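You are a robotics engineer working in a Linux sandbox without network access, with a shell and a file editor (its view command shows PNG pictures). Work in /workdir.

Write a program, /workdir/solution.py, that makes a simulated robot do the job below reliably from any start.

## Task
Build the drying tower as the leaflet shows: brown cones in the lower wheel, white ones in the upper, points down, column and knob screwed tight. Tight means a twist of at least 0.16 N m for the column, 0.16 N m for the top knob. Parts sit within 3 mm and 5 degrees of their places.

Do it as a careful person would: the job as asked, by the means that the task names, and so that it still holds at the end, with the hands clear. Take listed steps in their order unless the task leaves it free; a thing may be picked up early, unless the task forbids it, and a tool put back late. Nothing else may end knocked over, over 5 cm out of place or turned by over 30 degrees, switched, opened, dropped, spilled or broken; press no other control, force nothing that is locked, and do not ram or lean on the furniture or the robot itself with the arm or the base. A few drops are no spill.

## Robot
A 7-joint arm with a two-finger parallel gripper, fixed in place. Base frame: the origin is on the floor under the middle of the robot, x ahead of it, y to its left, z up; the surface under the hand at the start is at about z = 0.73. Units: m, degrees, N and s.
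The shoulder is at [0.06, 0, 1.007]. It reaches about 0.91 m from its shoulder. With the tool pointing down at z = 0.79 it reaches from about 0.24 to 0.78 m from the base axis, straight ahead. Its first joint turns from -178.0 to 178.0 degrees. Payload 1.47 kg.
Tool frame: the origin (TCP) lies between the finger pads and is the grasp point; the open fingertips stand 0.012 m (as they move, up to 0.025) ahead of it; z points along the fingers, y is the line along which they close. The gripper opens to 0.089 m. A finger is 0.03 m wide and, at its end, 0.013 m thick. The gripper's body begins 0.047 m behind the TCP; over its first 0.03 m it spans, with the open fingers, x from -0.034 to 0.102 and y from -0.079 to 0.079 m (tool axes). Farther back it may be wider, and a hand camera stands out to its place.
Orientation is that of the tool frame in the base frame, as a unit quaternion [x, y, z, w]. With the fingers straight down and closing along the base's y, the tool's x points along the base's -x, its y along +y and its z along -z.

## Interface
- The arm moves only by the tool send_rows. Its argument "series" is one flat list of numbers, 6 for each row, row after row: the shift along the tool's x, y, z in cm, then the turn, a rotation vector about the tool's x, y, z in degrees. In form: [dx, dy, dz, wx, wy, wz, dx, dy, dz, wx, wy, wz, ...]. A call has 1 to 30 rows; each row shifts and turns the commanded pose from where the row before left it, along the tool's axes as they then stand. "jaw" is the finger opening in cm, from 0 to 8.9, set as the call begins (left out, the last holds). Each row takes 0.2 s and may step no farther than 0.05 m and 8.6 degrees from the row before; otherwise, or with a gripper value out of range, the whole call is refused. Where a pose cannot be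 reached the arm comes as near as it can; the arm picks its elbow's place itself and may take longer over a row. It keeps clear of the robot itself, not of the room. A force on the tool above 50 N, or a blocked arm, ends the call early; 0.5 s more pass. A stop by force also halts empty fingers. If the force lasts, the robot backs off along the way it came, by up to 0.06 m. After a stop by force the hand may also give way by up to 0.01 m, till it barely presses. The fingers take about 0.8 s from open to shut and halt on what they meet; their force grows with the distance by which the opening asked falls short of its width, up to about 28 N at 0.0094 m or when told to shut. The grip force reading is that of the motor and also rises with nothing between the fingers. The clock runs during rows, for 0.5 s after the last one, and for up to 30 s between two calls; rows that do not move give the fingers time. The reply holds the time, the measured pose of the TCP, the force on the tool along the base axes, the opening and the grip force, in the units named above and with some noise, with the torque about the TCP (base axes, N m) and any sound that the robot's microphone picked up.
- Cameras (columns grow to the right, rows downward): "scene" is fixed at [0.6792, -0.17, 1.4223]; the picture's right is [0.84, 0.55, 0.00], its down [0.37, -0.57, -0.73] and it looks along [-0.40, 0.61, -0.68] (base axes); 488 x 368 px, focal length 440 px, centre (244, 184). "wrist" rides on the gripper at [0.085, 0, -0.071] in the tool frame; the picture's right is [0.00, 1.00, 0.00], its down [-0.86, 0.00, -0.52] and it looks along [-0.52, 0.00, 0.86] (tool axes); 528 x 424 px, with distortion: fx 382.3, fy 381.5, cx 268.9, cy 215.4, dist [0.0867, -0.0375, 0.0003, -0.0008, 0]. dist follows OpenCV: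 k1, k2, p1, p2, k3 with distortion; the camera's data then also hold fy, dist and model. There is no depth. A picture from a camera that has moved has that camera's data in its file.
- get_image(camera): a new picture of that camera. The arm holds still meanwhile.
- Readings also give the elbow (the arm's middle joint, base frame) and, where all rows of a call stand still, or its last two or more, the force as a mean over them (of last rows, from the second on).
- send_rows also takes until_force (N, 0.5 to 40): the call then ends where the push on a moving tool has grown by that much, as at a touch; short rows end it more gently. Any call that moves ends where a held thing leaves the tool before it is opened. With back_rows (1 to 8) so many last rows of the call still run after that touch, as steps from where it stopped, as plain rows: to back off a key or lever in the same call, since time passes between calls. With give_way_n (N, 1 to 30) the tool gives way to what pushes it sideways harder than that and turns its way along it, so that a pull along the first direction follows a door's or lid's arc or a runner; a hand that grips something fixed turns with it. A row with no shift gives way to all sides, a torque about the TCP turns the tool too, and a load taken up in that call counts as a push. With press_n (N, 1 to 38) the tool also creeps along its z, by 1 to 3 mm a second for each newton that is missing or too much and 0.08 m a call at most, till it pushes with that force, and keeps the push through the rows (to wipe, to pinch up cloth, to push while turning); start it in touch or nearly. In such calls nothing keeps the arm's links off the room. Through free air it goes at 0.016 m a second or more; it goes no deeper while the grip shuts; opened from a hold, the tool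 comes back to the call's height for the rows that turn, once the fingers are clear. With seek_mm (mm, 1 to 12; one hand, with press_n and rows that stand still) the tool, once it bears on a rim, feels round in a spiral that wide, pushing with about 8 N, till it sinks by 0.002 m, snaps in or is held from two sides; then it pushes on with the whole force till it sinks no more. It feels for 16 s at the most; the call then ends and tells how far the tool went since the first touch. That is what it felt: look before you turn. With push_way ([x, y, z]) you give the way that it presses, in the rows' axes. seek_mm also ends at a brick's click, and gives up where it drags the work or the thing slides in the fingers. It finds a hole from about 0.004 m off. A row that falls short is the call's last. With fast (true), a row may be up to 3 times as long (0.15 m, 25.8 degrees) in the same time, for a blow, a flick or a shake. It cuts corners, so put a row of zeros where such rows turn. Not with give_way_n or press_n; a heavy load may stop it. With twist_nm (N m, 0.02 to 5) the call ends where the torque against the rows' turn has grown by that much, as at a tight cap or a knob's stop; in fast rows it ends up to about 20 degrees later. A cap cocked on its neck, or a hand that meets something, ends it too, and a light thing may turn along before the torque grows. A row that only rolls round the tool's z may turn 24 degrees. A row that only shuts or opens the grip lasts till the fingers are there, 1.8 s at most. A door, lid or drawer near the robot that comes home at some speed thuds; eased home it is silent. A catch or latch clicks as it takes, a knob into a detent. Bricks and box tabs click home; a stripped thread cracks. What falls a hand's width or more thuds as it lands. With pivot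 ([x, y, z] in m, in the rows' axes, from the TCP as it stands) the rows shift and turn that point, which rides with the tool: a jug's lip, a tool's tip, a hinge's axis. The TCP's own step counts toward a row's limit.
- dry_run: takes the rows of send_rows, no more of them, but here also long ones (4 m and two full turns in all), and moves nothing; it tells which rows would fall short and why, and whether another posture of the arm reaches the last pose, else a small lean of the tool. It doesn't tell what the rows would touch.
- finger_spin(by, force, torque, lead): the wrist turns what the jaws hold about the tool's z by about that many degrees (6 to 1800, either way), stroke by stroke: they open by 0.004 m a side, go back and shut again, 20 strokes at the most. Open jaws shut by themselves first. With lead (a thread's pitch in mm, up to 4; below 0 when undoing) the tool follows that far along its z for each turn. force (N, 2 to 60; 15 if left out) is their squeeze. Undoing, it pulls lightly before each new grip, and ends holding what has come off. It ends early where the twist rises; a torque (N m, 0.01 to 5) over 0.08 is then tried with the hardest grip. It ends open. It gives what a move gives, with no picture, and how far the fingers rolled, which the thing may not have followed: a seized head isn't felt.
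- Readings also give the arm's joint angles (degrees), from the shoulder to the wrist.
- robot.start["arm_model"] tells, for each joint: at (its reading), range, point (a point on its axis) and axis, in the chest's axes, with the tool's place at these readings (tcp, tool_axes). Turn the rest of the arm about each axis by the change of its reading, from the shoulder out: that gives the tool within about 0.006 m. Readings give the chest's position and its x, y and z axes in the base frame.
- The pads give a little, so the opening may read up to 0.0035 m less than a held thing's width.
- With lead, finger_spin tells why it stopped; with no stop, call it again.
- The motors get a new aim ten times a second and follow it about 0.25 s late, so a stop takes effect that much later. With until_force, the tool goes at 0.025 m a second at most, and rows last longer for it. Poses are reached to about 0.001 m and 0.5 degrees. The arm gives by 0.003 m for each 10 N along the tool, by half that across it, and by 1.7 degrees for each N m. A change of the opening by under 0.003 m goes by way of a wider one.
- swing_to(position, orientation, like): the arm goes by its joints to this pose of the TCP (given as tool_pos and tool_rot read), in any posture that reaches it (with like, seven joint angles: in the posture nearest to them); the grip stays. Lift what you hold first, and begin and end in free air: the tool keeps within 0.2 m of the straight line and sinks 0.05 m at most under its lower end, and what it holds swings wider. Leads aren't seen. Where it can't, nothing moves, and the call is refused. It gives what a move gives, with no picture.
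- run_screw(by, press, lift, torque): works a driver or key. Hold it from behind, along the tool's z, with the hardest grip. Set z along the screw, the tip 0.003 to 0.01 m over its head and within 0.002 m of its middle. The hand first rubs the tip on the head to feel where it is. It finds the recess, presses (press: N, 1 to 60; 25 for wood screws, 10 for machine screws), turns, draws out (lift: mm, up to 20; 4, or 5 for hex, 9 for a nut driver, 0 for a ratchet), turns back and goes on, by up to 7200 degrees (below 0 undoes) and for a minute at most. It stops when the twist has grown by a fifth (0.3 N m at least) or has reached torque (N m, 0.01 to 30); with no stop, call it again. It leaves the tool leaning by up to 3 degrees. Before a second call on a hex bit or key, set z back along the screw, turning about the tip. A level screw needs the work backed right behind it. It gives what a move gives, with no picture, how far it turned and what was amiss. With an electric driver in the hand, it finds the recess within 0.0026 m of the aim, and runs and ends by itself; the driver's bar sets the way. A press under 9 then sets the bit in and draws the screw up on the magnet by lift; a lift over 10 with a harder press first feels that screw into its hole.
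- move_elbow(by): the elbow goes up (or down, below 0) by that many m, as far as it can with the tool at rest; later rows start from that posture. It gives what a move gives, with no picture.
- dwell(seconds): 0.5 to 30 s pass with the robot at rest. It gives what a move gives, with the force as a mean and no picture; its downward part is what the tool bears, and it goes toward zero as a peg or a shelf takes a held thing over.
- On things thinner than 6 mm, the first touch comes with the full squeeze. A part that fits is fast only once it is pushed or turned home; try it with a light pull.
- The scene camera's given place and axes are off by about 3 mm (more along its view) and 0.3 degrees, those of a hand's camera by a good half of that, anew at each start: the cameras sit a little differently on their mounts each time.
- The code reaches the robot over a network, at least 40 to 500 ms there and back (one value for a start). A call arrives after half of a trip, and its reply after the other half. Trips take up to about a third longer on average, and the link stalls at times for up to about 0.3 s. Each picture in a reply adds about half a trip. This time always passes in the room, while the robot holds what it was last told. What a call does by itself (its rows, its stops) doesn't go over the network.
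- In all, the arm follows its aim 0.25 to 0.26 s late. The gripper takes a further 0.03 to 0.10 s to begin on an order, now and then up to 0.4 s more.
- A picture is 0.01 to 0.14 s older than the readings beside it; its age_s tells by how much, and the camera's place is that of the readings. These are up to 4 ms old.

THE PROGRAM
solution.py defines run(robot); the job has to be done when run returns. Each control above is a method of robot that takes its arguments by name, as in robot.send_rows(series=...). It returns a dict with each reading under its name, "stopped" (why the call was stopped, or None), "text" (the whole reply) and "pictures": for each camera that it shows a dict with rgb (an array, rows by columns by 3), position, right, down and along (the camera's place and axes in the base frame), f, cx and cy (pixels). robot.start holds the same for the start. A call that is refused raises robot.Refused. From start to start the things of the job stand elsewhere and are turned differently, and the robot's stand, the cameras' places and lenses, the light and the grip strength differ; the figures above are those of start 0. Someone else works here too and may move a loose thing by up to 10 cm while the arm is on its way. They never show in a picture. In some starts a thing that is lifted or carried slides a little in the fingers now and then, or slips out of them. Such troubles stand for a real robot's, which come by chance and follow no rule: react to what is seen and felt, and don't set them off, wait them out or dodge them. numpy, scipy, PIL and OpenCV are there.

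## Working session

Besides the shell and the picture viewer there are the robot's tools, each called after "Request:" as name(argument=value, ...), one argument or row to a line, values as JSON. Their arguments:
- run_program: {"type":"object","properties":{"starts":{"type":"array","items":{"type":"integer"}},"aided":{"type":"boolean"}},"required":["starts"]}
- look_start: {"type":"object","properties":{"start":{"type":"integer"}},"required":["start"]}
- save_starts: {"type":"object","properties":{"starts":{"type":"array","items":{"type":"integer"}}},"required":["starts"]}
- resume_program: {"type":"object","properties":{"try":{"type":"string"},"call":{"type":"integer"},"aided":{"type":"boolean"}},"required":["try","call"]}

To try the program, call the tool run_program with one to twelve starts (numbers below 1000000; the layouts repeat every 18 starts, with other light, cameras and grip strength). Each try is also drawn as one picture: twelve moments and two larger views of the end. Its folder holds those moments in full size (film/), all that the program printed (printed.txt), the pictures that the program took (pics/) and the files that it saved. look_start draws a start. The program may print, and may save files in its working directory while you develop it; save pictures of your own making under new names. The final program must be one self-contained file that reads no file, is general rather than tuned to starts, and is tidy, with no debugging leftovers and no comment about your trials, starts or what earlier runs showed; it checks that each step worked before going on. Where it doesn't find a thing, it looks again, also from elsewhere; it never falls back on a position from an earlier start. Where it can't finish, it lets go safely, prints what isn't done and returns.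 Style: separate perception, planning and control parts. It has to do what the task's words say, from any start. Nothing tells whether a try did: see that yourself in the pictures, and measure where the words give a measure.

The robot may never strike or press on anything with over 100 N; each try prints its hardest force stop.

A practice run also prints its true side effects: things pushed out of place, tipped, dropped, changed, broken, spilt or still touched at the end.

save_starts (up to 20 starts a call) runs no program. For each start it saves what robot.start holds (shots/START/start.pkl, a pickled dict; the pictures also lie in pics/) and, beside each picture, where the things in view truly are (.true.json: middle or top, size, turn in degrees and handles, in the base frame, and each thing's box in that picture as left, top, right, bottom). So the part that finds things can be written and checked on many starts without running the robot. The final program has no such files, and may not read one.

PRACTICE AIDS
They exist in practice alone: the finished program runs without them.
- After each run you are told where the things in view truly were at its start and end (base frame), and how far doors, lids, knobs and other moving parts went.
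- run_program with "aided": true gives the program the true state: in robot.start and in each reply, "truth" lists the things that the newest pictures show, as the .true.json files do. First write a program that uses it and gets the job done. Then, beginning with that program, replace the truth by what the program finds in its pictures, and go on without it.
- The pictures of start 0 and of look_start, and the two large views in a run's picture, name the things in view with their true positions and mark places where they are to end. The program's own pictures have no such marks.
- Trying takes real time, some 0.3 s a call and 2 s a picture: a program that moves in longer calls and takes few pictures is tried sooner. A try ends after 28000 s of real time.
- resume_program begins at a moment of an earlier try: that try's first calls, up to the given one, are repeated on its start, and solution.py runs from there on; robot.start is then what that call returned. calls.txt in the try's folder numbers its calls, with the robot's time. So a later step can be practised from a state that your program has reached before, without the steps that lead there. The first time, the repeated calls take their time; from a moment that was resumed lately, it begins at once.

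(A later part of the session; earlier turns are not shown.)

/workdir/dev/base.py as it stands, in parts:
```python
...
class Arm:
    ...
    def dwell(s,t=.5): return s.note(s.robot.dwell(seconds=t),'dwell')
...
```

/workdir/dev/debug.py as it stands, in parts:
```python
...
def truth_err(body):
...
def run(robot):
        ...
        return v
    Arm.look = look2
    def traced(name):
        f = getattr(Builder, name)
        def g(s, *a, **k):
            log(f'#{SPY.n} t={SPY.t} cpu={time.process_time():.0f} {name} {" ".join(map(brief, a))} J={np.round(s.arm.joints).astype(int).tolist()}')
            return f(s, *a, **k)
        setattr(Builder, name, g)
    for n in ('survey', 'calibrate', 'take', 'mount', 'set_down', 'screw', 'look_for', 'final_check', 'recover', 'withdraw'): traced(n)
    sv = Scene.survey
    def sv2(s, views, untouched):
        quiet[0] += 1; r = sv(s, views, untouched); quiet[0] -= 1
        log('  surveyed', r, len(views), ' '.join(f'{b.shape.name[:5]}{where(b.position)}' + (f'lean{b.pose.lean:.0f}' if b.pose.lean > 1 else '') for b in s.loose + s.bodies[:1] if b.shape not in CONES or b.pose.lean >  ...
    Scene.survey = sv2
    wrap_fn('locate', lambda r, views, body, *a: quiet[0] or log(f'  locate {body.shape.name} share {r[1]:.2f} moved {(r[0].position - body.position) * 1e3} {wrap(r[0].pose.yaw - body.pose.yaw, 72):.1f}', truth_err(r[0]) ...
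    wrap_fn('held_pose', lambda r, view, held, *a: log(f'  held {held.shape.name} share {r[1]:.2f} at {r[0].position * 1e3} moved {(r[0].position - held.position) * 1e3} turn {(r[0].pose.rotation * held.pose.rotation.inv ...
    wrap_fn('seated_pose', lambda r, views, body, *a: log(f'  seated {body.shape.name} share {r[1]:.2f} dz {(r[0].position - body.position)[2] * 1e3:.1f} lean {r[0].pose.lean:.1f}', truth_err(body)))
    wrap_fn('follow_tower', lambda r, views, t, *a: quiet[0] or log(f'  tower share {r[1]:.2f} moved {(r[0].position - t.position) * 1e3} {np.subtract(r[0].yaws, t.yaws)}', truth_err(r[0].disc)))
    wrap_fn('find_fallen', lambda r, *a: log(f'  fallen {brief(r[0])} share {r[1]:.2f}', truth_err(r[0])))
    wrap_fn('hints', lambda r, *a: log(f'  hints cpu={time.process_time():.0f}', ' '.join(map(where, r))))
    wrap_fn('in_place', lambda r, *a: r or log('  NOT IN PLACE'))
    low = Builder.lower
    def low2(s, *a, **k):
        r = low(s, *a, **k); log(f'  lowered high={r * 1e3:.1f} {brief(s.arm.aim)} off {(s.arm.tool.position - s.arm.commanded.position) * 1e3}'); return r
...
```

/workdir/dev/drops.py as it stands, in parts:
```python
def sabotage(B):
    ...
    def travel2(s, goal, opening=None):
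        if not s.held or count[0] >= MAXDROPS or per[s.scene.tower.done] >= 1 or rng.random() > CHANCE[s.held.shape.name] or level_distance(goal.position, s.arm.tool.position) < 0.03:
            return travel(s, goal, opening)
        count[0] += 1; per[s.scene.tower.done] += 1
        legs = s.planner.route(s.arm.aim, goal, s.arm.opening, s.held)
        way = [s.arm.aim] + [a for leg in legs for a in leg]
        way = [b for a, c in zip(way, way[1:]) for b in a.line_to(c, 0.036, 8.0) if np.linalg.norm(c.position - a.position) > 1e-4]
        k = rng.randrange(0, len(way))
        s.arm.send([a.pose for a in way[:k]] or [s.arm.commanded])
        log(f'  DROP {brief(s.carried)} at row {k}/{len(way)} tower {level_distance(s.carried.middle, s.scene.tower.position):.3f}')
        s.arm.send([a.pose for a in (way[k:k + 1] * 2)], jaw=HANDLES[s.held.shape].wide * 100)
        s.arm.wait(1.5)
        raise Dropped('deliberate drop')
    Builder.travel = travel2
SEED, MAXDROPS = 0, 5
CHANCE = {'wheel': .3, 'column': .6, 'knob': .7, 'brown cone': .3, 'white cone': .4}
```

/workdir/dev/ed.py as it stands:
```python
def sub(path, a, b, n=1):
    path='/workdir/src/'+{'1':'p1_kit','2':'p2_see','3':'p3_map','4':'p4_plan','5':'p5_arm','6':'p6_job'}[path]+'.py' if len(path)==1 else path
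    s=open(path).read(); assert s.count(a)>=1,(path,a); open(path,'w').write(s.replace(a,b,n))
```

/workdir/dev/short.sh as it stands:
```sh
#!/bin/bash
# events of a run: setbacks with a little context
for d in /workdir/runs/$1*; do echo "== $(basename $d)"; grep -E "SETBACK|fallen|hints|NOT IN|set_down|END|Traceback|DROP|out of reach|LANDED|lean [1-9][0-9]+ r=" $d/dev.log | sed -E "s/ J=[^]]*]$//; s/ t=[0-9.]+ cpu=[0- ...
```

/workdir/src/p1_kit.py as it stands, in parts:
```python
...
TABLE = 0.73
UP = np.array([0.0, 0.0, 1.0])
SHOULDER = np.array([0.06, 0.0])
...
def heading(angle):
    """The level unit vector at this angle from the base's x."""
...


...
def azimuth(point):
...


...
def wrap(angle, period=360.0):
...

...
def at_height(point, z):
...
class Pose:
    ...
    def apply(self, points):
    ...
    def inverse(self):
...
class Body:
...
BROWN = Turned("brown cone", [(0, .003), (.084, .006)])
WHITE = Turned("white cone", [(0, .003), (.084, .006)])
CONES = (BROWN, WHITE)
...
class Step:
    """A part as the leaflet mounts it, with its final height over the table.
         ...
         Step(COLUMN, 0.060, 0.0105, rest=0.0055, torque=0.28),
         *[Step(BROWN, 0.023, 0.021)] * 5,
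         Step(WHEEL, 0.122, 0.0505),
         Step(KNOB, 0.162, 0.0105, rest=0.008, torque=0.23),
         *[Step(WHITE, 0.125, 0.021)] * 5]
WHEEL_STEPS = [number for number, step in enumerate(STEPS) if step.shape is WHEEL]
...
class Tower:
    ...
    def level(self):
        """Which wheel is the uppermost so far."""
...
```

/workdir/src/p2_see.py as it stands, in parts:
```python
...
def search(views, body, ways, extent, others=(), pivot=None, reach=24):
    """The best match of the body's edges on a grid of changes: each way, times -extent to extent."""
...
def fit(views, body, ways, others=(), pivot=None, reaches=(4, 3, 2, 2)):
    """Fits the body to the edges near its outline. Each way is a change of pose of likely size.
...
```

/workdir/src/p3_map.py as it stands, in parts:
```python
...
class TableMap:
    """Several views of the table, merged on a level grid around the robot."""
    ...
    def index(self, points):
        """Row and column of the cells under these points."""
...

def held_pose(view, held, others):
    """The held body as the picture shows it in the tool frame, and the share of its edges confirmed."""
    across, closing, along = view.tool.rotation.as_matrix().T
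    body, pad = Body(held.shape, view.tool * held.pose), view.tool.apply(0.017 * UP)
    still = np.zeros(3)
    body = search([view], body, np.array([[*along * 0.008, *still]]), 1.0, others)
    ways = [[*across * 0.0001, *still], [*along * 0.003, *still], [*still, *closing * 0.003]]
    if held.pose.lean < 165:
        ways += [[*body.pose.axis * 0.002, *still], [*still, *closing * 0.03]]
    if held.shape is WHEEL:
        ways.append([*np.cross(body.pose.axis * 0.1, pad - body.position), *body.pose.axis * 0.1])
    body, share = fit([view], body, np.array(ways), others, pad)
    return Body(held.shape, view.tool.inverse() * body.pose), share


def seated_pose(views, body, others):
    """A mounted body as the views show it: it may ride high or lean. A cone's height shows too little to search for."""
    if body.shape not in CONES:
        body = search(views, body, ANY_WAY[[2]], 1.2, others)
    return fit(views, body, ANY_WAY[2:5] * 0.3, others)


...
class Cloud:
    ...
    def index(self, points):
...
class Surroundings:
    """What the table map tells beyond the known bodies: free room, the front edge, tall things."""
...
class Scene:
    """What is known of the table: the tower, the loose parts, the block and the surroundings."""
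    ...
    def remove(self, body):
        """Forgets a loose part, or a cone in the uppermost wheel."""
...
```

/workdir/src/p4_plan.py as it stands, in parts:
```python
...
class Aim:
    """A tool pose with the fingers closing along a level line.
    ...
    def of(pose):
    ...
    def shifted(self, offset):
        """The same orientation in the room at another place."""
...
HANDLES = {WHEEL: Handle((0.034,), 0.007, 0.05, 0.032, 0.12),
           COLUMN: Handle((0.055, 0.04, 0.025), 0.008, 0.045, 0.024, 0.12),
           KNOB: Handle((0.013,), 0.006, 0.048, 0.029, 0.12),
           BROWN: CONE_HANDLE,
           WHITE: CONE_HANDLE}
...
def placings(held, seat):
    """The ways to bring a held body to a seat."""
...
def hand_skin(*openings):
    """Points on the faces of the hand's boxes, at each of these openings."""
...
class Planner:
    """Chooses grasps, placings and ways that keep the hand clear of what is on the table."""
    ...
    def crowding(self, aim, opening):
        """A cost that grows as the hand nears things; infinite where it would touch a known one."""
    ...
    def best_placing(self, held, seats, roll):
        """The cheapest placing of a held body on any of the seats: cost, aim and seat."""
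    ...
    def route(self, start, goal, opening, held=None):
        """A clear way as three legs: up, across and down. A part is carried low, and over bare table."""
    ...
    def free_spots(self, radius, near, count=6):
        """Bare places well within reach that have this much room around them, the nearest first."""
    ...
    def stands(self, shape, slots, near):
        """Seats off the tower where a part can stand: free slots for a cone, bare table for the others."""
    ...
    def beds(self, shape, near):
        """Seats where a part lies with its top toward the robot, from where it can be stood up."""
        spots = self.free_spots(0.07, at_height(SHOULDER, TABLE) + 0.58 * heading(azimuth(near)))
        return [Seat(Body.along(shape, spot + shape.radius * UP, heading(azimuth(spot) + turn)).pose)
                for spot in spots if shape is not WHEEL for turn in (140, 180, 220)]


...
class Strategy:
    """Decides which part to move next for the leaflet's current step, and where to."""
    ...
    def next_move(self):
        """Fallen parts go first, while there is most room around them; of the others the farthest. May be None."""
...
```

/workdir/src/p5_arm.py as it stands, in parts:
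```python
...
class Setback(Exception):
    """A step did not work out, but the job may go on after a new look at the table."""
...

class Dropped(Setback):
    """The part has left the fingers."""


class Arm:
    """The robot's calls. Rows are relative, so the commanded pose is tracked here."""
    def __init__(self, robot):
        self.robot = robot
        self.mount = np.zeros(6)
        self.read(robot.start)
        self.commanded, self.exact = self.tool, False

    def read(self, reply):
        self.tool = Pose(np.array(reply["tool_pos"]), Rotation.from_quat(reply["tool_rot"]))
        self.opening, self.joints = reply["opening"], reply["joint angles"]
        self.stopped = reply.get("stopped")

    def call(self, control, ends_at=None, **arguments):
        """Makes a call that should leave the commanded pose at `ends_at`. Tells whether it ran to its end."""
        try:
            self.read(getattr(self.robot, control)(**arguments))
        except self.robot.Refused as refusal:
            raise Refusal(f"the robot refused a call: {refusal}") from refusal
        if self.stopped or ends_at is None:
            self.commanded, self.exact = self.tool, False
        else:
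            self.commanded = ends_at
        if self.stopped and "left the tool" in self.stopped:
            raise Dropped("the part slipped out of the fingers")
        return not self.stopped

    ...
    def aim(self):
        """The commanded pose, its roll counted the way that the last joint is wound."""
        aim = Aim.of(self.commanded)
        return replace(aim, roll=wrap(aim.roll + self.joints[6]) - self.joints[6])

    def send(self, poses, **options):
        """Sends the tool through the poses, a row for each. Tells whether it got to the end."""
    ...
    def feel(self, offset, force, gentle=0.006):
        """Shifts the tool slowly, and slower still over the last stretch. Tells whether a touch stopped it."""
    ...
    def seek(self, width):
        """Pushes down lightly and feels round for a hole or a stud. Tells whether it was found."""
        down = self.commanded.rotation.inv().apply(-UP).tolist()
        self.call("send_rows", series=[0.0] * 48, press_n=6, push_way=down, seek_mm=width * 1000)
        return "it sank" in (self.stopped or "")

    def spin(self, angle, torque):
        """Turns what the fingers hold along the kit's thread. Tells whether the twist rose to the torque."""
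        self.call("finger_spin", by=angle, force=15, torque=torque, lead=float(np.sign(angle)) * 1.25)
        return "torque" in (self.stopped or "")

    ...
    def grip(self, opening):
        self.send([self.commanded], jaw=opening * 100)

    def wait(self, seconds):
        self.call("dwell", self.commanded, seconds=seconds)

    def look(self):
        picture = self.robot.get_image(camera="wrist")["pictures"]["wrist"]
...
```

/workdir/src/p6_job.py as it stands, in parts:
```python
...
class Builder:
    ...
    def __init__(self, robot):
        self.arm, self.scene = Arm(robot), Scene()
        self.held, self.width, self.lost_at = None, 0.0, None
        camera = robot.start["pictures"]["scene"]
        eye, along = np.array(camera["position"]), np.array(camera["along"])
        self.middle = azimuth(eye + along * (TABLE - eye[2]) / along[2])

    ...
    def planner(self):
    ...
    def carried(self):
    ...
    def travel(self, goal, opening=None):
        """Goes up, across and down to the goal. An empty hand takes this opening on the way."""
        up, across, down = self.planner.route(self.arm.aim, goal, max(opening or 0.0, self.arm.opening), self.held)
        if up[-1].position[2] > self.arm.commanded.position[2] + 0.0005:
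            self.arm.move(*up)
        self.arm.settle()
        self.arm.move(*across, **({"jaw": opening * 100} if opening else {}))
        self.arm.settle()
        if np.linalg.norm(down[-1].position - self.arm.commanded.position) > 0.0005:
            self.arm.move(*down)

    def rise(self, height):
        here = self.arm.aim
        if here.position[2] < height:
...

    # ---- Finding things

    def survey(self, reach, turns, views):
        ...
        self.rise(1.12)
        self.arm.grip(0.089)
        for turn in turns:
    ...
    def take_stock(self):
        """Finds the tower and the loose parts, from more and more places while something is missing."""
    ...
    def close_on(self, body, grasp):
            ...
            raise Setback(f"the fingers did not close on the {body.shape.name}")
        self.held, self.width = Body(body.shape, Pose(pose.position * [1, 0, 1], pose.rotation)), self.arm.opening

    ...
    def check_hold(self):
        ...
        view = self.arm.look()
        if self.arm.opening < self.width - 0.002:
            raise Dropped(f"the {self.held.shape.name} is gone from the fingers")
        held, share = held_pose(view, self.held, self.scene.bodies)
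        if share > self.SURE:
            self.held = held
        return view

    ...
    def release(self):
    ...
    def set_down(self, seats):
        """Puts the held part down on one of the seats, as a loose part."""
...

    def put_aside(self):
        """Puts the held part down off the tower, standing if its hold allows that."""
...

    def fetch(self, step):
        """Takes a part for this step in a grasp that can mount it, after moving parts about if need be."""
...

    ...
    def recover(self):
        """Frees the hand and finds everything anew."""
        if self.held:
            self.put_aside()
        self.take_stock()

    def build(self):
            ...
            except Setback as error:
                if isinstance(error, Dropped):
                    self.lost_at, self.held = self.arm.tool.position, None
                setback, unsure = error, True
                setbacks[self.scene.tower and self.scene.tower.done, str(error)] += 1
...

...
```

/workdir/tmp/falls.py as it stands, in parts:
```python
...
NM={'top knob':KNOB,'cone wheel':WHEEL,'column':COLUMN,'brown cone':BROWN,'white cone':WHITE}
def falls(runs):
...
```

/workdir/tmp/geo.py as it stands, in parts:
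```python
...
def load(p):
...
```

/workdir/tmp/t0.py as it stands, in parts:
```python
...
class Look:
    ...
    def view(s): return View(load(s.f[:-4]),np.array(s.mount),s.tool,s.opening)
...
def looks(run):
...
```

```bash
cd /workdir; sed -n '/#12[0-9] .*mount/,/#147 .*recover/p' runs/021_start6/dev.log | cut -c1-200; cp solution.py tmp/sol_026.py; cat > solution.py <<'E'
def run(robot):
    r=robot.get_image(camera='wrist')
    print(robot.start['text'][:900])
    print([t for t in r.get('truth',[]) if 'white' in t['name']])
    r=robot.get_image(camera='scene')
    r=robot.dwell(seconds=1); print(r['opening'],r['grip_force'])
E
```

```text
#129 t=397.3 cpu=64 mount brown cone J=[32, 34, -7, 88, 5, 58, -78]
  held brown cone share 0.00 at [ 0.  -0.  90.2] moved [ 0. -0.  0.] turn [ 0. -0.  0.] o=0.0118 err [-0.2 -0.5  0.1] lean 0.2/1
  tower share 0.28 moved [-3.3 -3.8  0. ] [-127.9    0. ] err [1.3 7.  0. ] lean 0.0/0 yaw 7.4
  lowered high=20.9 r=0.449 roll=40 pitch=0 off [-0.9 -0.4  0. ]
  held brown cone share 0.72 at [ 0.1  0.  90. ] moved [ 0.   0.  -0.2] turn [ 0.  0. -0.] o=0.0118 err [ 0.  -0.9 -0.4] lean 0.0/0
  tower share 0.30 moved [-3.3 -3.5  0. ] [-130.6    0. ] err [1.3 7.4 0. ] lean 0.0/0 yaw 4.7
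  lowered high=21.0 r=0.449 roll=40 pitch=0 off [ 0.1 -0.3  0. ]
  held brown cone share 0.88 at [ 0.1 -0.  89.9] moved [-0.  -0.  -0.1] turn [ 0. -0. -0.] o=0.0118 err [ 0.4 -0.3  0.2] lean 0.0/1
  tower share 0.31 moved [-3.5 -3.6  0. ] [-130.9    0. ] err [1.1 7.3 0. ] lean 0.0/0 yaw 4.3
  lowered high=21.0 r=0.449 roll=40 pitch=0 off [-0.5 -0.1  0. ]
#147 !!! SETBACK the brown cone does not go into its place
#147 t=427.3 cpu=71 recover  J=[48, 3, -4, 129, 0, 48, -40]
```

Request:
resume_program(
  try="026_start10",
  call=520,
  aided=true,
)

```text
start 10: the program ran to its end; ended at 1420 s after 3 calls; force stops 0; side effects: tower white is still touched; picture: runs/027_start10/film.png
truly, at the start (base frame, m): tower foot middle [0.568, 0.272, 0.765], turned 14.0 degrees; cone wheel middle [0.356, 0.276, 0.75], turned -43.0 degrees; cone wheel middle [0.592, 0.455, 0.75], turned -82.0 degrees; brown cone middle [0.473, -0.071, 0.78], turned -94.0 degrees; brown cone middle [0.471, -0.109, 0.78], turned -94.0 degrees; brown cone middle [0.468, -0.147, 0.78], turned -94.0 degrees; brown cone middle [0.466, -0.184, 0.78], turned -94.0 degrees; brown cone middle [0.463, -0.222, 0.78], turned -94.0 degrees; white cone middle [0.518, -0.074, 0.78], turned -94.0 degrees; white cone middle [0.515, -0.111, 0.78], turned -94.0 degrees; white cone middle [0.513, -0.149, 0.78], turned -94.0 degrees; white cone middle [0.511, -0.187, 0.78], turned -94.0 degrees; white cone middle [0.508, -0.225, 0.78], turned -94.0 degrees; column middle [0.356, 0.525, 0.786], turned -73.0 degrees; top knob middle [0.522, 0.007, 0.741], turned -62.0 degrees
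truly, at the end (base frame, m): tower foot middle [0.568, 0.272, 0.765], turned 14.0 degrees; cone wheel middle [0.567, 0.271, 0.872], turned -84.0 degrees; cone wheel middle [0.568, 0.272, 0.77], turned -84.0 degrees; brown cone middle [0.573, 0.226, 0.795], turned 14.0 degrees; brown cone middle [0.613, 0.263, 0.795], turned -78.0 degrees; white cone middle [0.518, -0.074, 0.78], turned -94.0 degrees; white cone middle [0.515, -0.111, 0.78], turned -94.0 degrees; white cone middle [0.587, 0.15, 0.908], turned -59.0 degrees; white cone middle [0.554, -0.162, 0.772], turned -104.0 degrees; white cone middle [0.438, 0.275, 0.735], turned -38.0 degrees; leaflet middle [0.799, 0.105, 0.863], turned -97.0 degrees; carrying block middle [0.491, -0.148, 0.745], turned -94.0 degrees
time_s: 1418.1
tool_pos: [0.5864, 0.1492, 0.9107]
tool_rot: [0.991, 0.137, 0.0, 0.001]
force: [0.4, -0.5, 1.0]
moment: [-0.04, 0.02, 0.0]
opening: 0.0091
grip_force: 3.4
joint angles: [175.6, -69.1, -104.3, 47.2, 114.7, -94.2, -154.7]
elbow: [0.3406, 0.0319, 1.1021]
out of reach, approached as far as the arm can: row 14 (row 14: joint 1, 6 at its end (1 is at the shoulder); short by 0.006 m and 0.0 degrees)
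joints allow a turn about the tool's z of: [330.0, -20.0]
chest position: [0.0001, 0.0, 1.0071]
chest axes: [[1.0, 0.0, 0.0], [0.0, 1.0, 0.0], [0.0, 0.0, 1.0]]
stopped in row 15: the held thing left the tool; the commanded pose is now the measured one
[{'name': 'white cone', 'centre': [0.518, -0.074, 0.78], 'size': [0.012, 0.012, 0.084], 'yaw': -94.0, 'tilt': 0, 'foot_top_z': [0.738, 0.822]}, {'name': 'white cone', 'centre': [0.515, -0.111, 0.78], 'size': [0.012, 0.012, 0.084], 'yaw': -94.0, 'tilt': 0, 'foot_top_z': [0.738, 0.822]}, {'name': 'white cone', 'centre': [0.587, 0.15, 0.908], 'size': [0.012, 0.012, 0.084], 'yaw': -59.0, 'tilt': 1, 'foot_top_z': [0.866, 0.951]}, {'name': 'white cone', 'centre': [0.554, -0.162, 0.772], 'size': [0.012, 0.012, 0.084], 'yaw': -104.0, 'tilt': 0, 'foot_top_z': [0.73, 0.814]}, {'name': 'white cone', 'centre': [0.438, 0.275, 0.735], 'size': [0.012, 0.012, 0.084], 'yaw': -38.0, 'tilt': 88, 'foot_top_z': [0.725, 0.744]}]
0.0091 3.6
```

```bash
cd /workdir; cp tmp/sol_026.py solution.py; ls runs/027_start10/pics | tail -5; cat > tmp/v3.py <<'E'
exec(open('/workdir/tmp/t0.py').read())
L=looks('026_start7'); l=L[-1]
print([ (x.n,x.tag) for x in L[-14:]])
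V=[x.view for x in L if x.tag[-1]=='survey'][-4:]
S=Scene(); S.tower=l.tower; S.loose=l.loose; S.tint=l.tint
S.surroundings=Surroundings(TableMap(V,l.tint),S.bodies)
b=[b for b in l.loose if b.pose.lean>20][0]
m=Strategy(S,0).next_move(); print(m.grasp.aim,m.grasp.width,len(m.seats))
h0=Body(BROWN,m.grasp.aim.pose.inverse()*b.pose); print(h0.position*1e3,h0.pose.axis)
pose=l.tool.inverse()*b.pose; print(pose.position*1e3,pose.axis*100)
h=Body(BROWN,Pose(pose.position*[1,0,1],pose.rotation))
S.remove(b); P=Planner(S.bodies,S.surroundings)
for held in (h0,h):
  print(P.best_placing(held,m.seats,0)[:2])
  for seat in m.seats[:6]:
    for a in placings(held,seat):
        if abs(a.roll)<100: print(round(a.roll),round(a.pitch,1),a.reachable,round((a.pose.apply(hand_skin(.023))[:,2].min()-TABLE)*1e3,2),P.crowding(a,.023))
E
python tmp/v3.py
```

```text
569_wrist.json
569_wrist.png
570_scene.json
570_scene.png
[(138, ['take', 'close_on', 'confirm']), (147, ['recover', 'take_stock', 'survey']), (149, ['recover', 'take_stock', 'survey']), (151, ['recover', 'take_stock', 'survey']), (154, ['hunt', 'look_for', 'inspect']), (157, ['hunt', 'look_for', 'inspect']), (160, ['hunt', 'look_for', 'inspect']), (164, ['hunt', 'look_for', 'inspect']), (166, ['hunt', 'look_for', 'inspect']), (168, ['hunt', 'look_for', 'inspect']), (170, ['hunt', 'look_for', 'inspect']), (172, ['hunt', 'look_for', 'inspect']), (175, ['take', 'close_on', 'confirm']), (178, ['take', 'close_on', 'confirm'])]
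Aim(position=array([0.2, 0.2, 0.8]), roll=-12.639915031369753, pitch=0) 0.0115 18
[72.9 -0.  24.6] [-1.   0.  -0.1]
[73.1  0.5 23.7] [-99.9   0.1  -4.9]
(np.float64(0.8919585156598978), Aim(position=array([0.6, 0.2, 0.8]), roll=2.842170943040401e-14, pitch=np.float64(2.8750475424355386)))
-42 2.9 True 1.26 0.7771707265181584
0 2.9 True 1.26 0.7774703163671022
42 2.9 True 1.26 0.7767463280968611
-43 2.9 True 1.26 0.7768449652235558
0 2.9 True 1.26 0.776725206702484
43 2.9 True 1.26 0.7767168245781644
(inf, None)
-42 2.8 True 0.46 inf
0 2.8 True 0.46 inf
42 2.8 True 0.46 inf
-43 2.8 True 0.46 inf
0 2.8 True 0.46 inf
43 2.8 True 0.46 inf
```

```bash
cd /workdir; sed -n '/#1[01][0-9] .*mount column/,/#120 .*recover/p' runs/026_start10/dev.log | cut -c1-200; cat > tmp/v4.py <<'E'
exec(open('/workdir/tmp/falls.py').read())
import os
runs=sorted(os.path.basename(os.path.dirname(p)) for p in glob.glob('/workdir/runs/02[1-6]*/looks.pkl'))
out=[]
for r in runs[int(sys.argv[1])::2]:
    L=looks(r)
    for i,l in enumerate(L):
        if l.tag[-1]!='check_hold' or L[i-1].tag[-1]=='check_hold' or l.held.pose.lean<165: continue
        T=[t for t in l.truth if NM.get(t['name']) is l.held.shape]; b=Body(l.held.shape,l.tool*l.held.pose)
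        if not T: continue
        t=min(T,key=lambda t:np.linalg.norm(b.middle-t['centre'])); e=(b.middle-t['centre'])*1e3
        if np.linalg.norm(e)>20: continue
        prof=[]
        for dz in np.arange(-10,10.1,1):
            x=Body(b.shape,b.pose.shifted(UP*dz*1e-3)); prof.append(fit([l.view],x,np.array([[*l.tool.rotation.apply([0,1e-4,0]),0,0,0]]),l.bodies,reaches=(2,))[1])
        out.append((r,l.n,b.shape.name,e,prof))
pickle.dump(out,open(f'/workdir/tmp/hp{sys.argv[1]}.pkl','wb'))
E
export OMP_NUM_THREADS=1 OPENBLAS_NUM_THREADS=1; python tmp/v4.py 0 & python tmp/v4.py 1; wait; cat > tmp/v5.py <<'E'
import pickle,numpy as np
O=sum((pickle.load(open(f'/workdir/tmp/hp{i}.pkl','rb')) for i in (0,1)),[])
np.set_printoptions(precision=2,suppress=True,linewidth=200)
for n in ('wheel','column','knob','brown cone','white cone'):
    X=[o for o in O if o[2]==n]; P=np.array([o[4] for o in X]); E=np.array([o[3][2] for o in X])
    print(n,len(X),'prior z err',E.mean().round(2),E.std().round(2),np.abs(E).max().round(1)); print(' mean',P.mean(0))
    print(' best-at',np.sort(P.argmax(1)-10)); print(' gain',np.sort(P.max(1)-P[:,9:12].max(1))[-8:]); 
    for s in (3,5,8): print('  gain if slid',s,np.percentile(P.max(1)-P[:,9+s:12+s].max(1),[10,25,50,75]))
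E
python tmp/v5.py
```

```text
#118 t=316.7 cpu=104 mount column J=[51, 27, -5, 103, 3, 50, 43]
#120 !!! SETBACK the column is gone from the fingers
#120 t=321.6 cpu=105 recover  J=[32, 24, -4, 98, 2, 58, -1]
wheel 19 prior z err 0.16 0.52 1.6
 mean [0.16 0.15 0.15 0.16 0.16 0.18 0.2  0.21 0.23 0.28 0.48 0.3  0.22 0.19 0.17 0.16 0.15 0.14 0.14 0.14 0.13]
 best-at [-1  0  0  0  0  0  0  0  0  0  0  0  0  0  0  0  1  1  1]
 gain [0. 0. 0. 0. 0. 0. 0. 0.]
  gain if slid 3 [0.13 0.19 0.29 0.39]
  gain if slid 5 [0.17 0.27 0.33 0.4 ]
  gain if slid 8 [0.2  0.3  0.37 0.41]
column 10 prior z err -0.44 0.49 1.6
 mean [0.27 0.28 0.28 0.29 0.29 0.31 0.33 0.37 0.37 0.39 0.42 0.43 0.38 0.38 0.33 0.32 0.3  0.31 0.3  0.29 0.27]
 best-at [0 0 0 0 1 1 1 1 3 3]
 gain [0.   0.   0.   0.   0.   0.   0.01 0.01]
  gain if slid 3 [0.   0.01 0.07 0.11]
  gain if slid 5 [0.06 0.07 0.13 0.18]
  gain if slid 8 [0.07 0.11 0.16 0.18]
knob 6 prior z err -0.63 0.71 1.7
 mean [0.19 0.16 0.17 0.19 0.17 0.19 0.13 0.14 0.19 0.34 0.37 0.32 0.24 0.17 0.11 0.1  0.13 0.17 0.12 0.11 0.12]
 best-at [-1 -1  0  1  2  2]
 gain [0.   0.   0.   0.   0.03 0.18]
  gain if slid 3 [0.   0.05 0.32 0.45]
  gain if slid 5 [0.29 0.3  0.36 0.42]
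  gain if slid 8 [0.24 0.31 0.32 0.41]
brown cone 42 prior z err 0.05 0.44 1.1
 mean [0.41 0.42 0.43 0.44 0.45 0.48 0.5  0.51 0.51 0.53 0.54 0.47 0.41 0.39 0.37 0.35 0.34 0.33 0.32 0.29 0.29]
 best-at [-10 -10 -10 -10 -10 -10 -10  -5  -5  -4  -4  -4  -3  -3  -2  -2  -2  -1  -1  -1  -1  -1   0   0   0   0   0   0   0   0   0   0   1   1   1   1   1   4   7   7  10  10]
 gain [0.14 0.16 0.19 0.2  0.23 0.23 0.27 0.32]
  gain if slid 3 [0.   0.1  0.18 0.33]
  gain if slid 5 [0.   0.08 0.25 0.39]
  gain if slid 8 [0.   0.01 0.32 0.46]
white cone 30 prior z err 0.05 0.85 2.6
 mean [0.44 0.44 0.46 0.48 0.5  0.53 0.54 0.57 0.57 0.58 0.54 0.44 0.4  0.39 0.39 0.38 0.38 0.39 0.37 0.35 0.36]
 best-at [-6 -5 -5 -5 -4 -3 -3 -3 -3 -2 -2 -2 -2 -2 -1 -1 -1 -1  0  0  0  0  0  0  3  4  8  9 10 10]
 gain [0.11 0.14 0.15 0.16 0.17 0.18 0.19 0.28]
  gain if slid 3 [0.09 0.14 0.25 0.38]
  gain if slid 5 [0.07 0.12 0.27 0.4 ]
  gain if slid 8 [0.03 0.14 0.29 0.38]
```

```bash
cd /workdir; python - <<'E'
import pickle
L=pickle.load(open('runs/026_start10/looks.pkl','rb'))
for l in L:
    if 114<l['n']<126: print(l['n'],l['tag'],l['opening'],l['tool'][0],[ (t['centre'],t['tilt']) for t in l['truth'] if t['name']=='column'])
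E
sed -n 117,124p runs/026_start10/calls.txt
```

```text
116 ['take', 'close_on', 'confirm'] 0.0449 [0.4513, 0.4115, 0.8018] [([0.452, 0.411, 0.786], 0)]
120 ['mount', 'bring', 'check_hold'] 0.0102 [0.5674, 0.2724, 0.8868] [([0.546, 0.261, 0.84], 25)]
124 ['recover', 'take_stock', 'survey'] 0.0888 [0.5711, 0.0931, 1.1998] [([0.456, 0.222, 0.744], 101)]
117 315.3 s send_rows
118 316.7 s send_rows
119 321.6 s send_rows
120 321.6 s get_image
121 324.3 s send_rows
122 326.0 s send_rows
123 327.7 s swing_to
124 327.8 s get_image
```

```bash
cd /workdir; python - <<'E'
exec(open('/workdir/dev/ed.py').read())
s=open('src/p3_map.py').read(); a=s.index('def held_pose'); b=s.index('def seated_pose')
s=s[:a]+'''def held_pose(view, held, others):
    """The held body in the tool frame: as it was, unless the picture clearly shows it elsewhere.

    It may have slid up or down, which a cone shows too little, or swung about the pads if it is held aslant.
    """
    body, pad = Body(held.shape, view.tool * held.pose), view.tool.apply(0.017 * UP)
    slide, swing = np.append(UP, np.zeros(3)), np.append(np.zeros(3), view.tool.rotation.apply([0.0, 1.0, 0.0]))
    _, before = fit([view], body, np.array([0.0002 * slide]), others, pad, (2,))
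    if held.shape not in CONES:
        body = search([view], body, np.array([0.01 * slide]), 1.0, others)
    ways = [slide * (0.0002 if held.shape in CONES else 0.003), swing * (0.002 if held.pose.lean > 165 else 0.03)]
    body, share = fit([view], body, np.array(ways), others, pad)
    return Body(held.shape, view.tool.inverse() * body.pose) if share > max(before + 0.06, 0.3) else held


'''+s[b:]
open('src/p3_map.py','w').write(s)
sub('1','''*[Step(BROWN, 0.023, 0.021)] * 5''','''*[Step(BROWN, 0.023, 0.021, rest=0.011)] * 5''')
sub('1','''*[Step(WHITE, 0.125, 0.021)] * 5''','''*[Step(WHITE, 0.125, 0.021, rest=0.011)] * 5''')
sub('4','''spot + shape.radius * UP, heading''','''spot + (shape.radius + 0.0015) * UP, heading''')
# control
sub('5','''class Dropped(Setback):
    """The part has left the fingers."""


''','')
sub('5','''        self.commanded, self.exact = self.tool, False

    def read''','''        self.commanded, self.exact = self.tool, False
        self.jaw, self.width = self.opening, None   # the opening asked for, and the width of a firm hold

    def read''')
sub('5','''        if self.stopped and "left the tool" in self.stopped:
            raise Dropped("the part slipped out of the fingers")
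''','''        if self.width and (self.opening < 0.87 * self.width or "left the tool" in self.stopped):
            self.width = None
            raise Setback("the part slipped in the fingers")
''')
sub('5','''self.stopped = reply.get("stopped")''','''self.stopped = reply.get("stopped") or ""''')
sub('5','''"it sank" in (self.stopped or "")''','''"it sank" in self.stopped''')
sub('5','''"torque" in (self.stopped or "")''','''"torque" in self.stopped''')
sub('5','''        self.call("finger_spin"''','''        self.width = None
        self.call("finger_spin"''')
sub('5','''        """The commanded pose, its roll counted the way that the last joint is wound."""
        aim = Aim.of(self.commanded)
        return replace(aim, roll=wrap(aim.roll + self.joints[6]) - self.joints[6])
''','''        """The commanded pose, its roll counted the way that the wrist is wound."""
        aim, wound = Aim.of(self.commanded), self.joints[4] + self.joints[6]
        return replace(aim, roll=wrap(aim.roll + wound) - wound)

    @property
    def contorted(self):
        """Whether the upper arm or the forearm has turned over, as it may when the tool is held nearly level."""
        return max(abs(self.joints[2]), abs(self.joints[4])) > 85 or self.joints[5] < 0
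''')
sub('5','''        self.send([self.commanded], jaw=opening * 100)
''','''        self.jaw, self.width = opening, None
        self.send([self.commanded], jaw=opening * 100)

    def holds_something(self):
        """Shuts the fingers a little more, and tells whether they meet anything."""
        if self.jaw and not self.width:
            self.grip(max(self.jaw - 0.0035, 0.0))
        return self.opening > self.jaw + 0.002
''')
sub('5','''    def wait(self, seconds):
        self.call("dwell", self.commanded, seconds=seconds)

''','')
# job
sub('6','''self.held, self.width, self.lost_at = None, 0.0, None''','''self.held, self.lost_at = None, None''')
sub('6','''self.held, self.width = Body(body.shape, Pose(pose.position * [1, 0, 1], pose.rotation)), self.arm.opening''','''self.held, self.arm.width = Body(body.shape, Pose(pose.position * [1, 0, 1], pose.rotation)), self.arm.opening''')
sub('6','''        if self.arm.opening < self.width - 0.002:
            raise Dropped(f"the {self.held.shape.name} is gone from the fingers")
        held, share = held_pose(view, self.held, self.scene.bodies)
        if share > self.SURE:
            self.held = held
''','''        self.held = held_pose(view, self.held, self.scene.bodies)
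''')
sub('6','''        up, across, down = self.planner.route(''','''        if not self.held:
            self.unwind()
        up, across, down = self.planner.route(''')
sub('6','''    # ---- Finding things
''','''    def unwind(self):
        """Brings a contorted arm back to its plain posture, high over the table."""
        if self.arm.contorted:
            with contextlib.suppress(Setback):
                self.rise(1.14)
            self.arm.swing(Aim(at_height(SHOULDER, 1.14) + 0.45 * heading(azimuth(self.arm.tool.position))))

    # ---- Finding things
''')
s=open('src/p6_job.py').read(); a=s.index('    def put_aside'); b=s.index('    def fetch')
s=s[:a]+'''    def lay_down(self):
        """Lowers the held part onto bare table, however low it may hang in the fingers, and lets go."""
        self.unwind()
        hanging = self.carried.pose.shifted(-0.6 * self.held.shape.height * UP)
        self.held = Body(self.held.shape, self.arm.tool.inverse() * hanging)
        spots = self.planner.free_spots(0.08, self.arm.tool.position) or [self.arm.tool.position]
        self.travel(Aim(at_height(spots[0], TABLE + 0.17), float(np.clip(self.arm.aim.roll, -90, 90))))
        self.arm.feel(-0.15 * UP, 2.5, gentle=0.0)
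        self.release()
        self.lost_at = spots[0]

    def free_hand(self):
        """Puts down what the hand holds: on a stand if the hold is firm and allows that, or else as it comes."""
        if self.arm.width:
            with contextlib.suppress(Setback):
                self.set_down(self.planner.stands(self.held.shape, self.scene.slots, self.carried.middle))
        if self.held:
            self.lost_at = self.arm.tool.position
            if self.arm.holds_something():
                self.lay_down()
            self.held = None

'''+s[b:]
open('src/p6_job.py','w').write(s)
sub('6','''        if self.held:
            self.put_aside()
        self.take_stock()''','''        self.free_hand()
        self.unwind()
        self.take_stock()''')
sub('6','''                if isinstance(error, Dropped):
                    self.lost_at, self.held = self.arm.tool.position, None
''','')
sub('6','''            if self.held:
                self.put_aside()
        with''','''            self.free_hand()
        with''')
sub('dev/debug.py','''share {r[1]:.2f} at {r[0].position * 1e3} moved {(r[0].position - held.position) * 1e3} turn {(r[0].pose.rotation * held.pose.rotation.inv()).as_rotvec(degrees=True)} o={SPY.last["opening"]}', truth_err(Body(held.shape, view.tool * r[0].pose))))''','''at {r.position * 1e3} ' + ('same' if r is held else f'MOVED {(r.position - held.position) * 1e3} turn {(r.pose.rotation * held.pose.rotation.inv()).as_rotvec(degrees=True)}') + f' o={SPY.last["opening"]}', truth_err(Body(held.shape, view.tool * r.pose))))''')
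sub('dev/debug.py',"""'set_down', 'screw',""","""'set_down', 'lay_down', 'screw',""")
sub('dev/drops.py','''        s.arm.send([a.pose for a in (way[k:k + 1] * 2)], jaw=HANDLES[s.held.shape].wide * 100)
        s.arm.wait(1.5)
        raise Dropped('deliberate drop')''','''        s.arm.width = None
        if rng.random() < KEEP: raise Setback('deliberate half slip')
        s.arm.jaw = HANDLES[s.held.shape].wide
        s.arm.send([a.pose for a in (way[k:k + 1] * 2)], jaw=HANDLES[s.held.shape].wide * 100)
        s.arm.call('dwell', s.arm.commanded, seconds=1.5)
        raise Setback('deliberate drop')''')
sub('dev/drops.py','SEED, MAXDROPS = 0, 5','SEED, MAXDROPS, KEEP = 0, 5, .2')
sub('dev/short.sh','set_down|','set_down|lay_down|MOVED|high=(1[2-9]|[2-9][0-9])|')
E
grep -n "Dropped\|put_aside\|self.width\|SURE" src/*.py; ./build.sh dev/debug.py dev/drops.py; python -m pyflakes solution.py 2>&1 | head
```

```text
src/p5_arm.py:23:        self.jaw, self.width = self.opening, None   # the opening asked for, and the width of a firm hold
src/p5_arm.py:40:        if self.width and (self.opening < 0.87 * self.width or "left the tool" in self.stopped):
src/p5_arm.py:41:            self.width = None
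src/p5_arm.py:97:        self.width = None
src/p5_arm.py:119:        self.jaw, self.width = opening, None
src/p5_arm.py:124:        if self.jaw and not self.width:
src/p6_job.py:11:    SURE = 0.3
src/p6_job.py:141:        if share < self.SURE:
python3.13: No module named pyflakes
```

```bash
cd /workdir; cat runs/02[4-6]*/dev.log runs/021*/dev.log | python -c "
import sys,re,collections
import numpy as np
D=collections.defaultdict(list); prev=''
for l in sys.stdin:
    if l.startswith('  tower share') and prev.startswith('  held'):
        D[prev.split()[1]].append(float(l.split()[2]))
    prev=l
for k,v in D.items(): print(k,len(v),sorted(v)[:14],np.median(v))
"
```

```text
wheel 21 [0.0, 0.56, 0.65, 0.73, 0.73, 0.76, 0.76, 0.77, 0.78, 0.8, 0.8, 0.8, 0.8, 0.8] 0.8
column 10 [0.68, 0.77, 0.78, 0.79, 0.8, 0.81, 0.81, 0.81, 0.81, 0.86] 0.805
brown 50 [0.28, 0.3, 0.31, 0.46, 0.53, 0.56, 0.58, 0.58, 0.59, 0.6, 0.6, 0.6, 0.61, 0.61] 0.645
knob 6 [0.73, 0.74, 0.76, 0.76, 0.76, 0.77] 0.76
white 34 [0.56, 0.6, 0.6, 0.61, 0.62, 0.62, 0.62, 0.63, 0.65, 0.65, 0.67, 0.67, 0.68, 0.68] 0.69
```

Request:
run_program(
  starts=[7,2,3,4],
  aided=true,
)

```text
start 7: the program ran to its end; ended at 987 s after 291 calls; force stops 0; side effects: tower brown on the floor; picture: runs/028_start7/film.png
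truly, at the start (base frame, m): tower foot middle [0.203, 0.311, 0.765], turned -74.0 degrees; cone wheel middle [0.079, 0.577, 0.75], turned -126.0 degrees; cone wheel middle [0.186, 0.679, 0.75], turned -133.0 degrees; brown cone middle [0.349, 0.417, 0.78], turned -22.0 degrees; brown cone middle [0.384, 0.403, 0.78], turned -22.0 degrees; brown cone middle [0.419, 0.389, 0.78], turned -22.0 degrees; brown cone middle [0.455, 0.375, 0.78], turned -22.0 degrees; brown cone middle [0.49, 0.361, 0.78], turned -22.0 degrees; white cone middle [0.365, 0.459, 0.78], turned -22.0 degrees; white cone middle [0.4, 0.445, 0.78], turned -22.0 degrees; white cone middle [0.436, 0.431, 0.78], turned -22.0 degrees; white cone middle [0.471, 0.417, 0.78], turned -22.0 degrees; white cone middle [0.506, 0.403, 0.78], turned -22.0 degrees; column middle [-0.086, 0.641, 0.786], turned -67.0 degrees; top knob middle [0.115, 0.43, 0.741], turned 38.0 degrees
truly, at the end (base frame, m): tower foot middle [0.203, 0.311, 0.765], turned -74.0 degrees; cone wheel middle [0.079, 0.577, 0.75], turned -126.0 degrees; cone wheel middle [0.203, 0.312, 0.77], turned -151.0 degrees; brown cone middle [0.033, 0.282, 0.005], turned 125.0 degrees; brown cone middle [0.212, 0.267, 0.795], turned 93.0 degrees; brown cone middle [0.249, 0.306, 0.795], turned -71.0 degrees; brown cone middle [0.163, 0.29, 0.795], turned -35.0 degrees; brown cone middle [0.223, 0.354, 0.795], turned 64.0 degrees; white cone middle [0.365, 0.459, 0.78], turned -22.0 degrees; white cone middle [0.4, 0.445, 0.78], turned -22.0 degrees; white cone middle [0.436, 0.431, 0.78], turned -22.0 degrees; white cone middle [0.471, 0.417, 0.78], turned -22.0 degrees; white cone middle [0.507, 0.403, 0.78], turned -22.0 degrees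; column middle [0.203, 0.311, 0.847], turned -98.0 degrees; top knob middle [0.115, 0.43, 0.741], turned 38.0 degrees
RESULT the brown cone was not found

start 2: the program ran to its end; ended at 1487 s after 510 calls; force stops 0; side effects: none; picture: runs/028_start2/film.png
truly, at the start (base frame, m): tower foot middle [0.338, 0.488, 0.765], turned -110.0 degrees; cone wheel middle [0.08, 0.537, 0.75], turned -38.0 degrees; brown cone middle [0.43, 0.36, 0.78], turned -59.0 degrees; brown cone middle [0.449, 0.328, 0.78], turned -59.0 degrees; brown cone middle [0.469, 0.295, 0.78], turned -59.0 degrees; brown cone middle [0.488, 0.263, 0.78], turned -59.0 degrees; brown cone middle [0.508, 0.23, 0.78], turned -59.0 degrees; white cone middle [0.468, 0.384, 0.78], turned -59.0 degrees; white cone middle [0.488, 0.351, 0.78], turned -59.0 degrees; white cone middle [0.507, 0.318, 0.78], turned -59.0 degrees; white cone middle [0.527, 0.286, 0.78], turned -59.0 degrees; white cone middle [0.546, 0.253, 0.78], turned -59.0 degrees; top knob middle [0.42, 0.607, 0.741], turned 95.0 degrees; carrying block middle [0.488, 0.307, 0.745], turned -59.0 degrees
truly, at the end (base frame, m): tower foot middle [0.338, 0.488, 0.765], turned -110.0 degrees; cone wheel middle [0.338, 0.488, 0.872], turned -89.0 degrees; cone wheel middle [0.338, 0.488, 0.77], turned -159.0 degrees; brown cone middle [0.341, 0.442, 0.795], turned -11.0 degrees; brown cone middle [0.383, 0.476, 0.795], turned -65.0 degrees; brown cone middle [0.295, 0.471, 0.795], turned -102.0 degrees; white cone middle [0.364, 0.525, 0.897], turned -44.0 degrees; white cone middle [0.295, 0.474, 0.897], turned -37.0 degrees; white cone middle [0.382, 0.475, 0.897], turned -35.0 degrees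; white cone middle [0.311, 0.525, 0.897], turned -26.0 degrees; white cone middle [0.339, 0.443, 0.897], turned -5.0 degrees; top knob middle [0.338, 0.488, 0.904], turned 31.0 degrees; carrying block middle [0.488, 0.307, 0.745], turned -59.0 degrees; leaflet middle [0.492, 0.774, 0.863], turned -46.0 degrees
RESULT built

start 3: the program ran to its end; ended at 1172 s after 420 calls; force stops 0; side effects: none; picture: runs/028_start3/film.png
truly, at the start (base frame, m): tower foot middle [0.138, 0.406, 0.765], turned 21.0 degrees; cone wheel middle [-0.03, 0.572, 0.75], turned -164.0 degrees; cone wheel middle [0.217, 0.752, 0.75], turned -132.0 degrees; brown cone middle [0.379, 0.39, 0.78], turned -61.0 degrees; brown cone middle [0.397, 0.356, 0.78], turned -61.0 degrees; brown cone middle [0.416, 0.323, 0.78], turned -61.0 degrees; brown cone middle [0.434, 0.29, 0.78], turned -61.0 degrees; brown cone middle [0.452, 0.257, 0.78], turned -61.0 degrees; white cone middle [0.418, 0.411, 0.78], turned -61.0 degrees; white cone middle [0.437, 0.378, 0.78], turned -61.0 degrees; white cone middle [0.455, 0.345, 0.78], turned -61.0 degrees; white cone middle [0.474, 0.312, 0.78], turned -61.0 degrees; white cone middle [0.492, 0.278, 0.78], turned -61.0 degrees; column middle [0.09, 0.639, 0.786], turned -30.0 degrees; top knob middle [0.202, 0.593, 0.741], turned -70.0 degrees; carrying block middle [0.435, 0.334, 0.745], turned -61.0 degrees
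truly, at the end (base frame, m): tower foot middle [0.138, 0.406, 0.765], turned 21.0 degrees; cone wheel middle [-0.03, 0.572, 0.75], turned -164.0 degrees; cone wheel middle [0.138, 0.406, 0.77], turned -136.0 degrees; brown cone middle [0.158, 0.364, 0.795], turned -73.0 degrees; brown cone middle [0.145, 0.451, 0.795], turned -103.0 degrees; brown cone middle [0.104, 0.373, 0.795], turned -60.0 degrees; brown cone middle [0.183, 0.412, 0.795], turned -68.0 degrees; brown cone middle [0.452, 0.257, 0.78], turned -124.0 degrees; white cone middle [0.418, 0.411, 0.78], turned -61.0 degrees; white cone middle [0.437, 0.378, 0.78], turned -61.0 degrees; white cone middle [0.455, 0.345, 0.78], turned -61.0 degrees; white cone middle [0.473, 0.311, 0.78], turned -61.0 degrees; white cone middle [0.492, 0.278, 0.78], turned -61.0 degrees; column middle [0.138, 0.406, 0.847], turned 70.0 degrees; top knob middle [0.202, 0.593, 0.741], turned -70.0 degrees; carrying block middle [0.435, 0.334, 0.745], turned -61.0 degrees
RESULT the robot refused a call: it found no way there; nothing moved

start 4: the program ran to its end; ended at 1679 s after 498 calls; force stops 0; side effects: tower column on the floor; picture: runs/028_start4/film.png
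truly, at the start (base frame, m): tower foot middle [0.441, 0.466, 0.765], turned 100.0 degrees; cone wheel middle [0.161, 0.589, 0.75], turned 156.0 degrees; cone wheel middle [0.349, 0.652, 0.75], turned 64.0 degrees; brown cone middle [0.53, 0.294, 0.78], turned -23.0 degrees; brown cone middle [0.565, 0.279, 0.78], turned -23.0 degrees; brown cone middle [0.6, 0.265, 0.78], turned -23.0 degrees; brown cone middle [0.635, 0.25, 0.78], turned -23.0 degrees; brown cone middle [0.67, 0.235, 0.78], turned -23.0 degrees; white cone middle [0.547, 0.336, 0.78], turned -23.0 degrees; white cone middle [0.582, 0.321, 0.78], turned -23.0 degrees; white cone middle [0.617, 0.306, 0.78], turned -23.0 degrees; white cone middle [0.652, 0.292, 0.78], turned -23.0 degrees; white cone middle [0.687, 0.277, 0.78], turned -23.0 degrees; column middle [0.147, 0.732, 0.786], turned -46.0 degrees; top knob middle [0.271, 0.533, 0.741], turned 119.0 degrees; carrying block middle [0.608, 0.286, 0.745], turned -23.0 degrees
truly, at the end (base frame, m): cone wheel middle [0.161, 0.589, 0.75], turned 156.0 degrees; top knob middle [0.271, 0.533, 0.741], turned 119.0 degrees
RESULT the column was not found
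```

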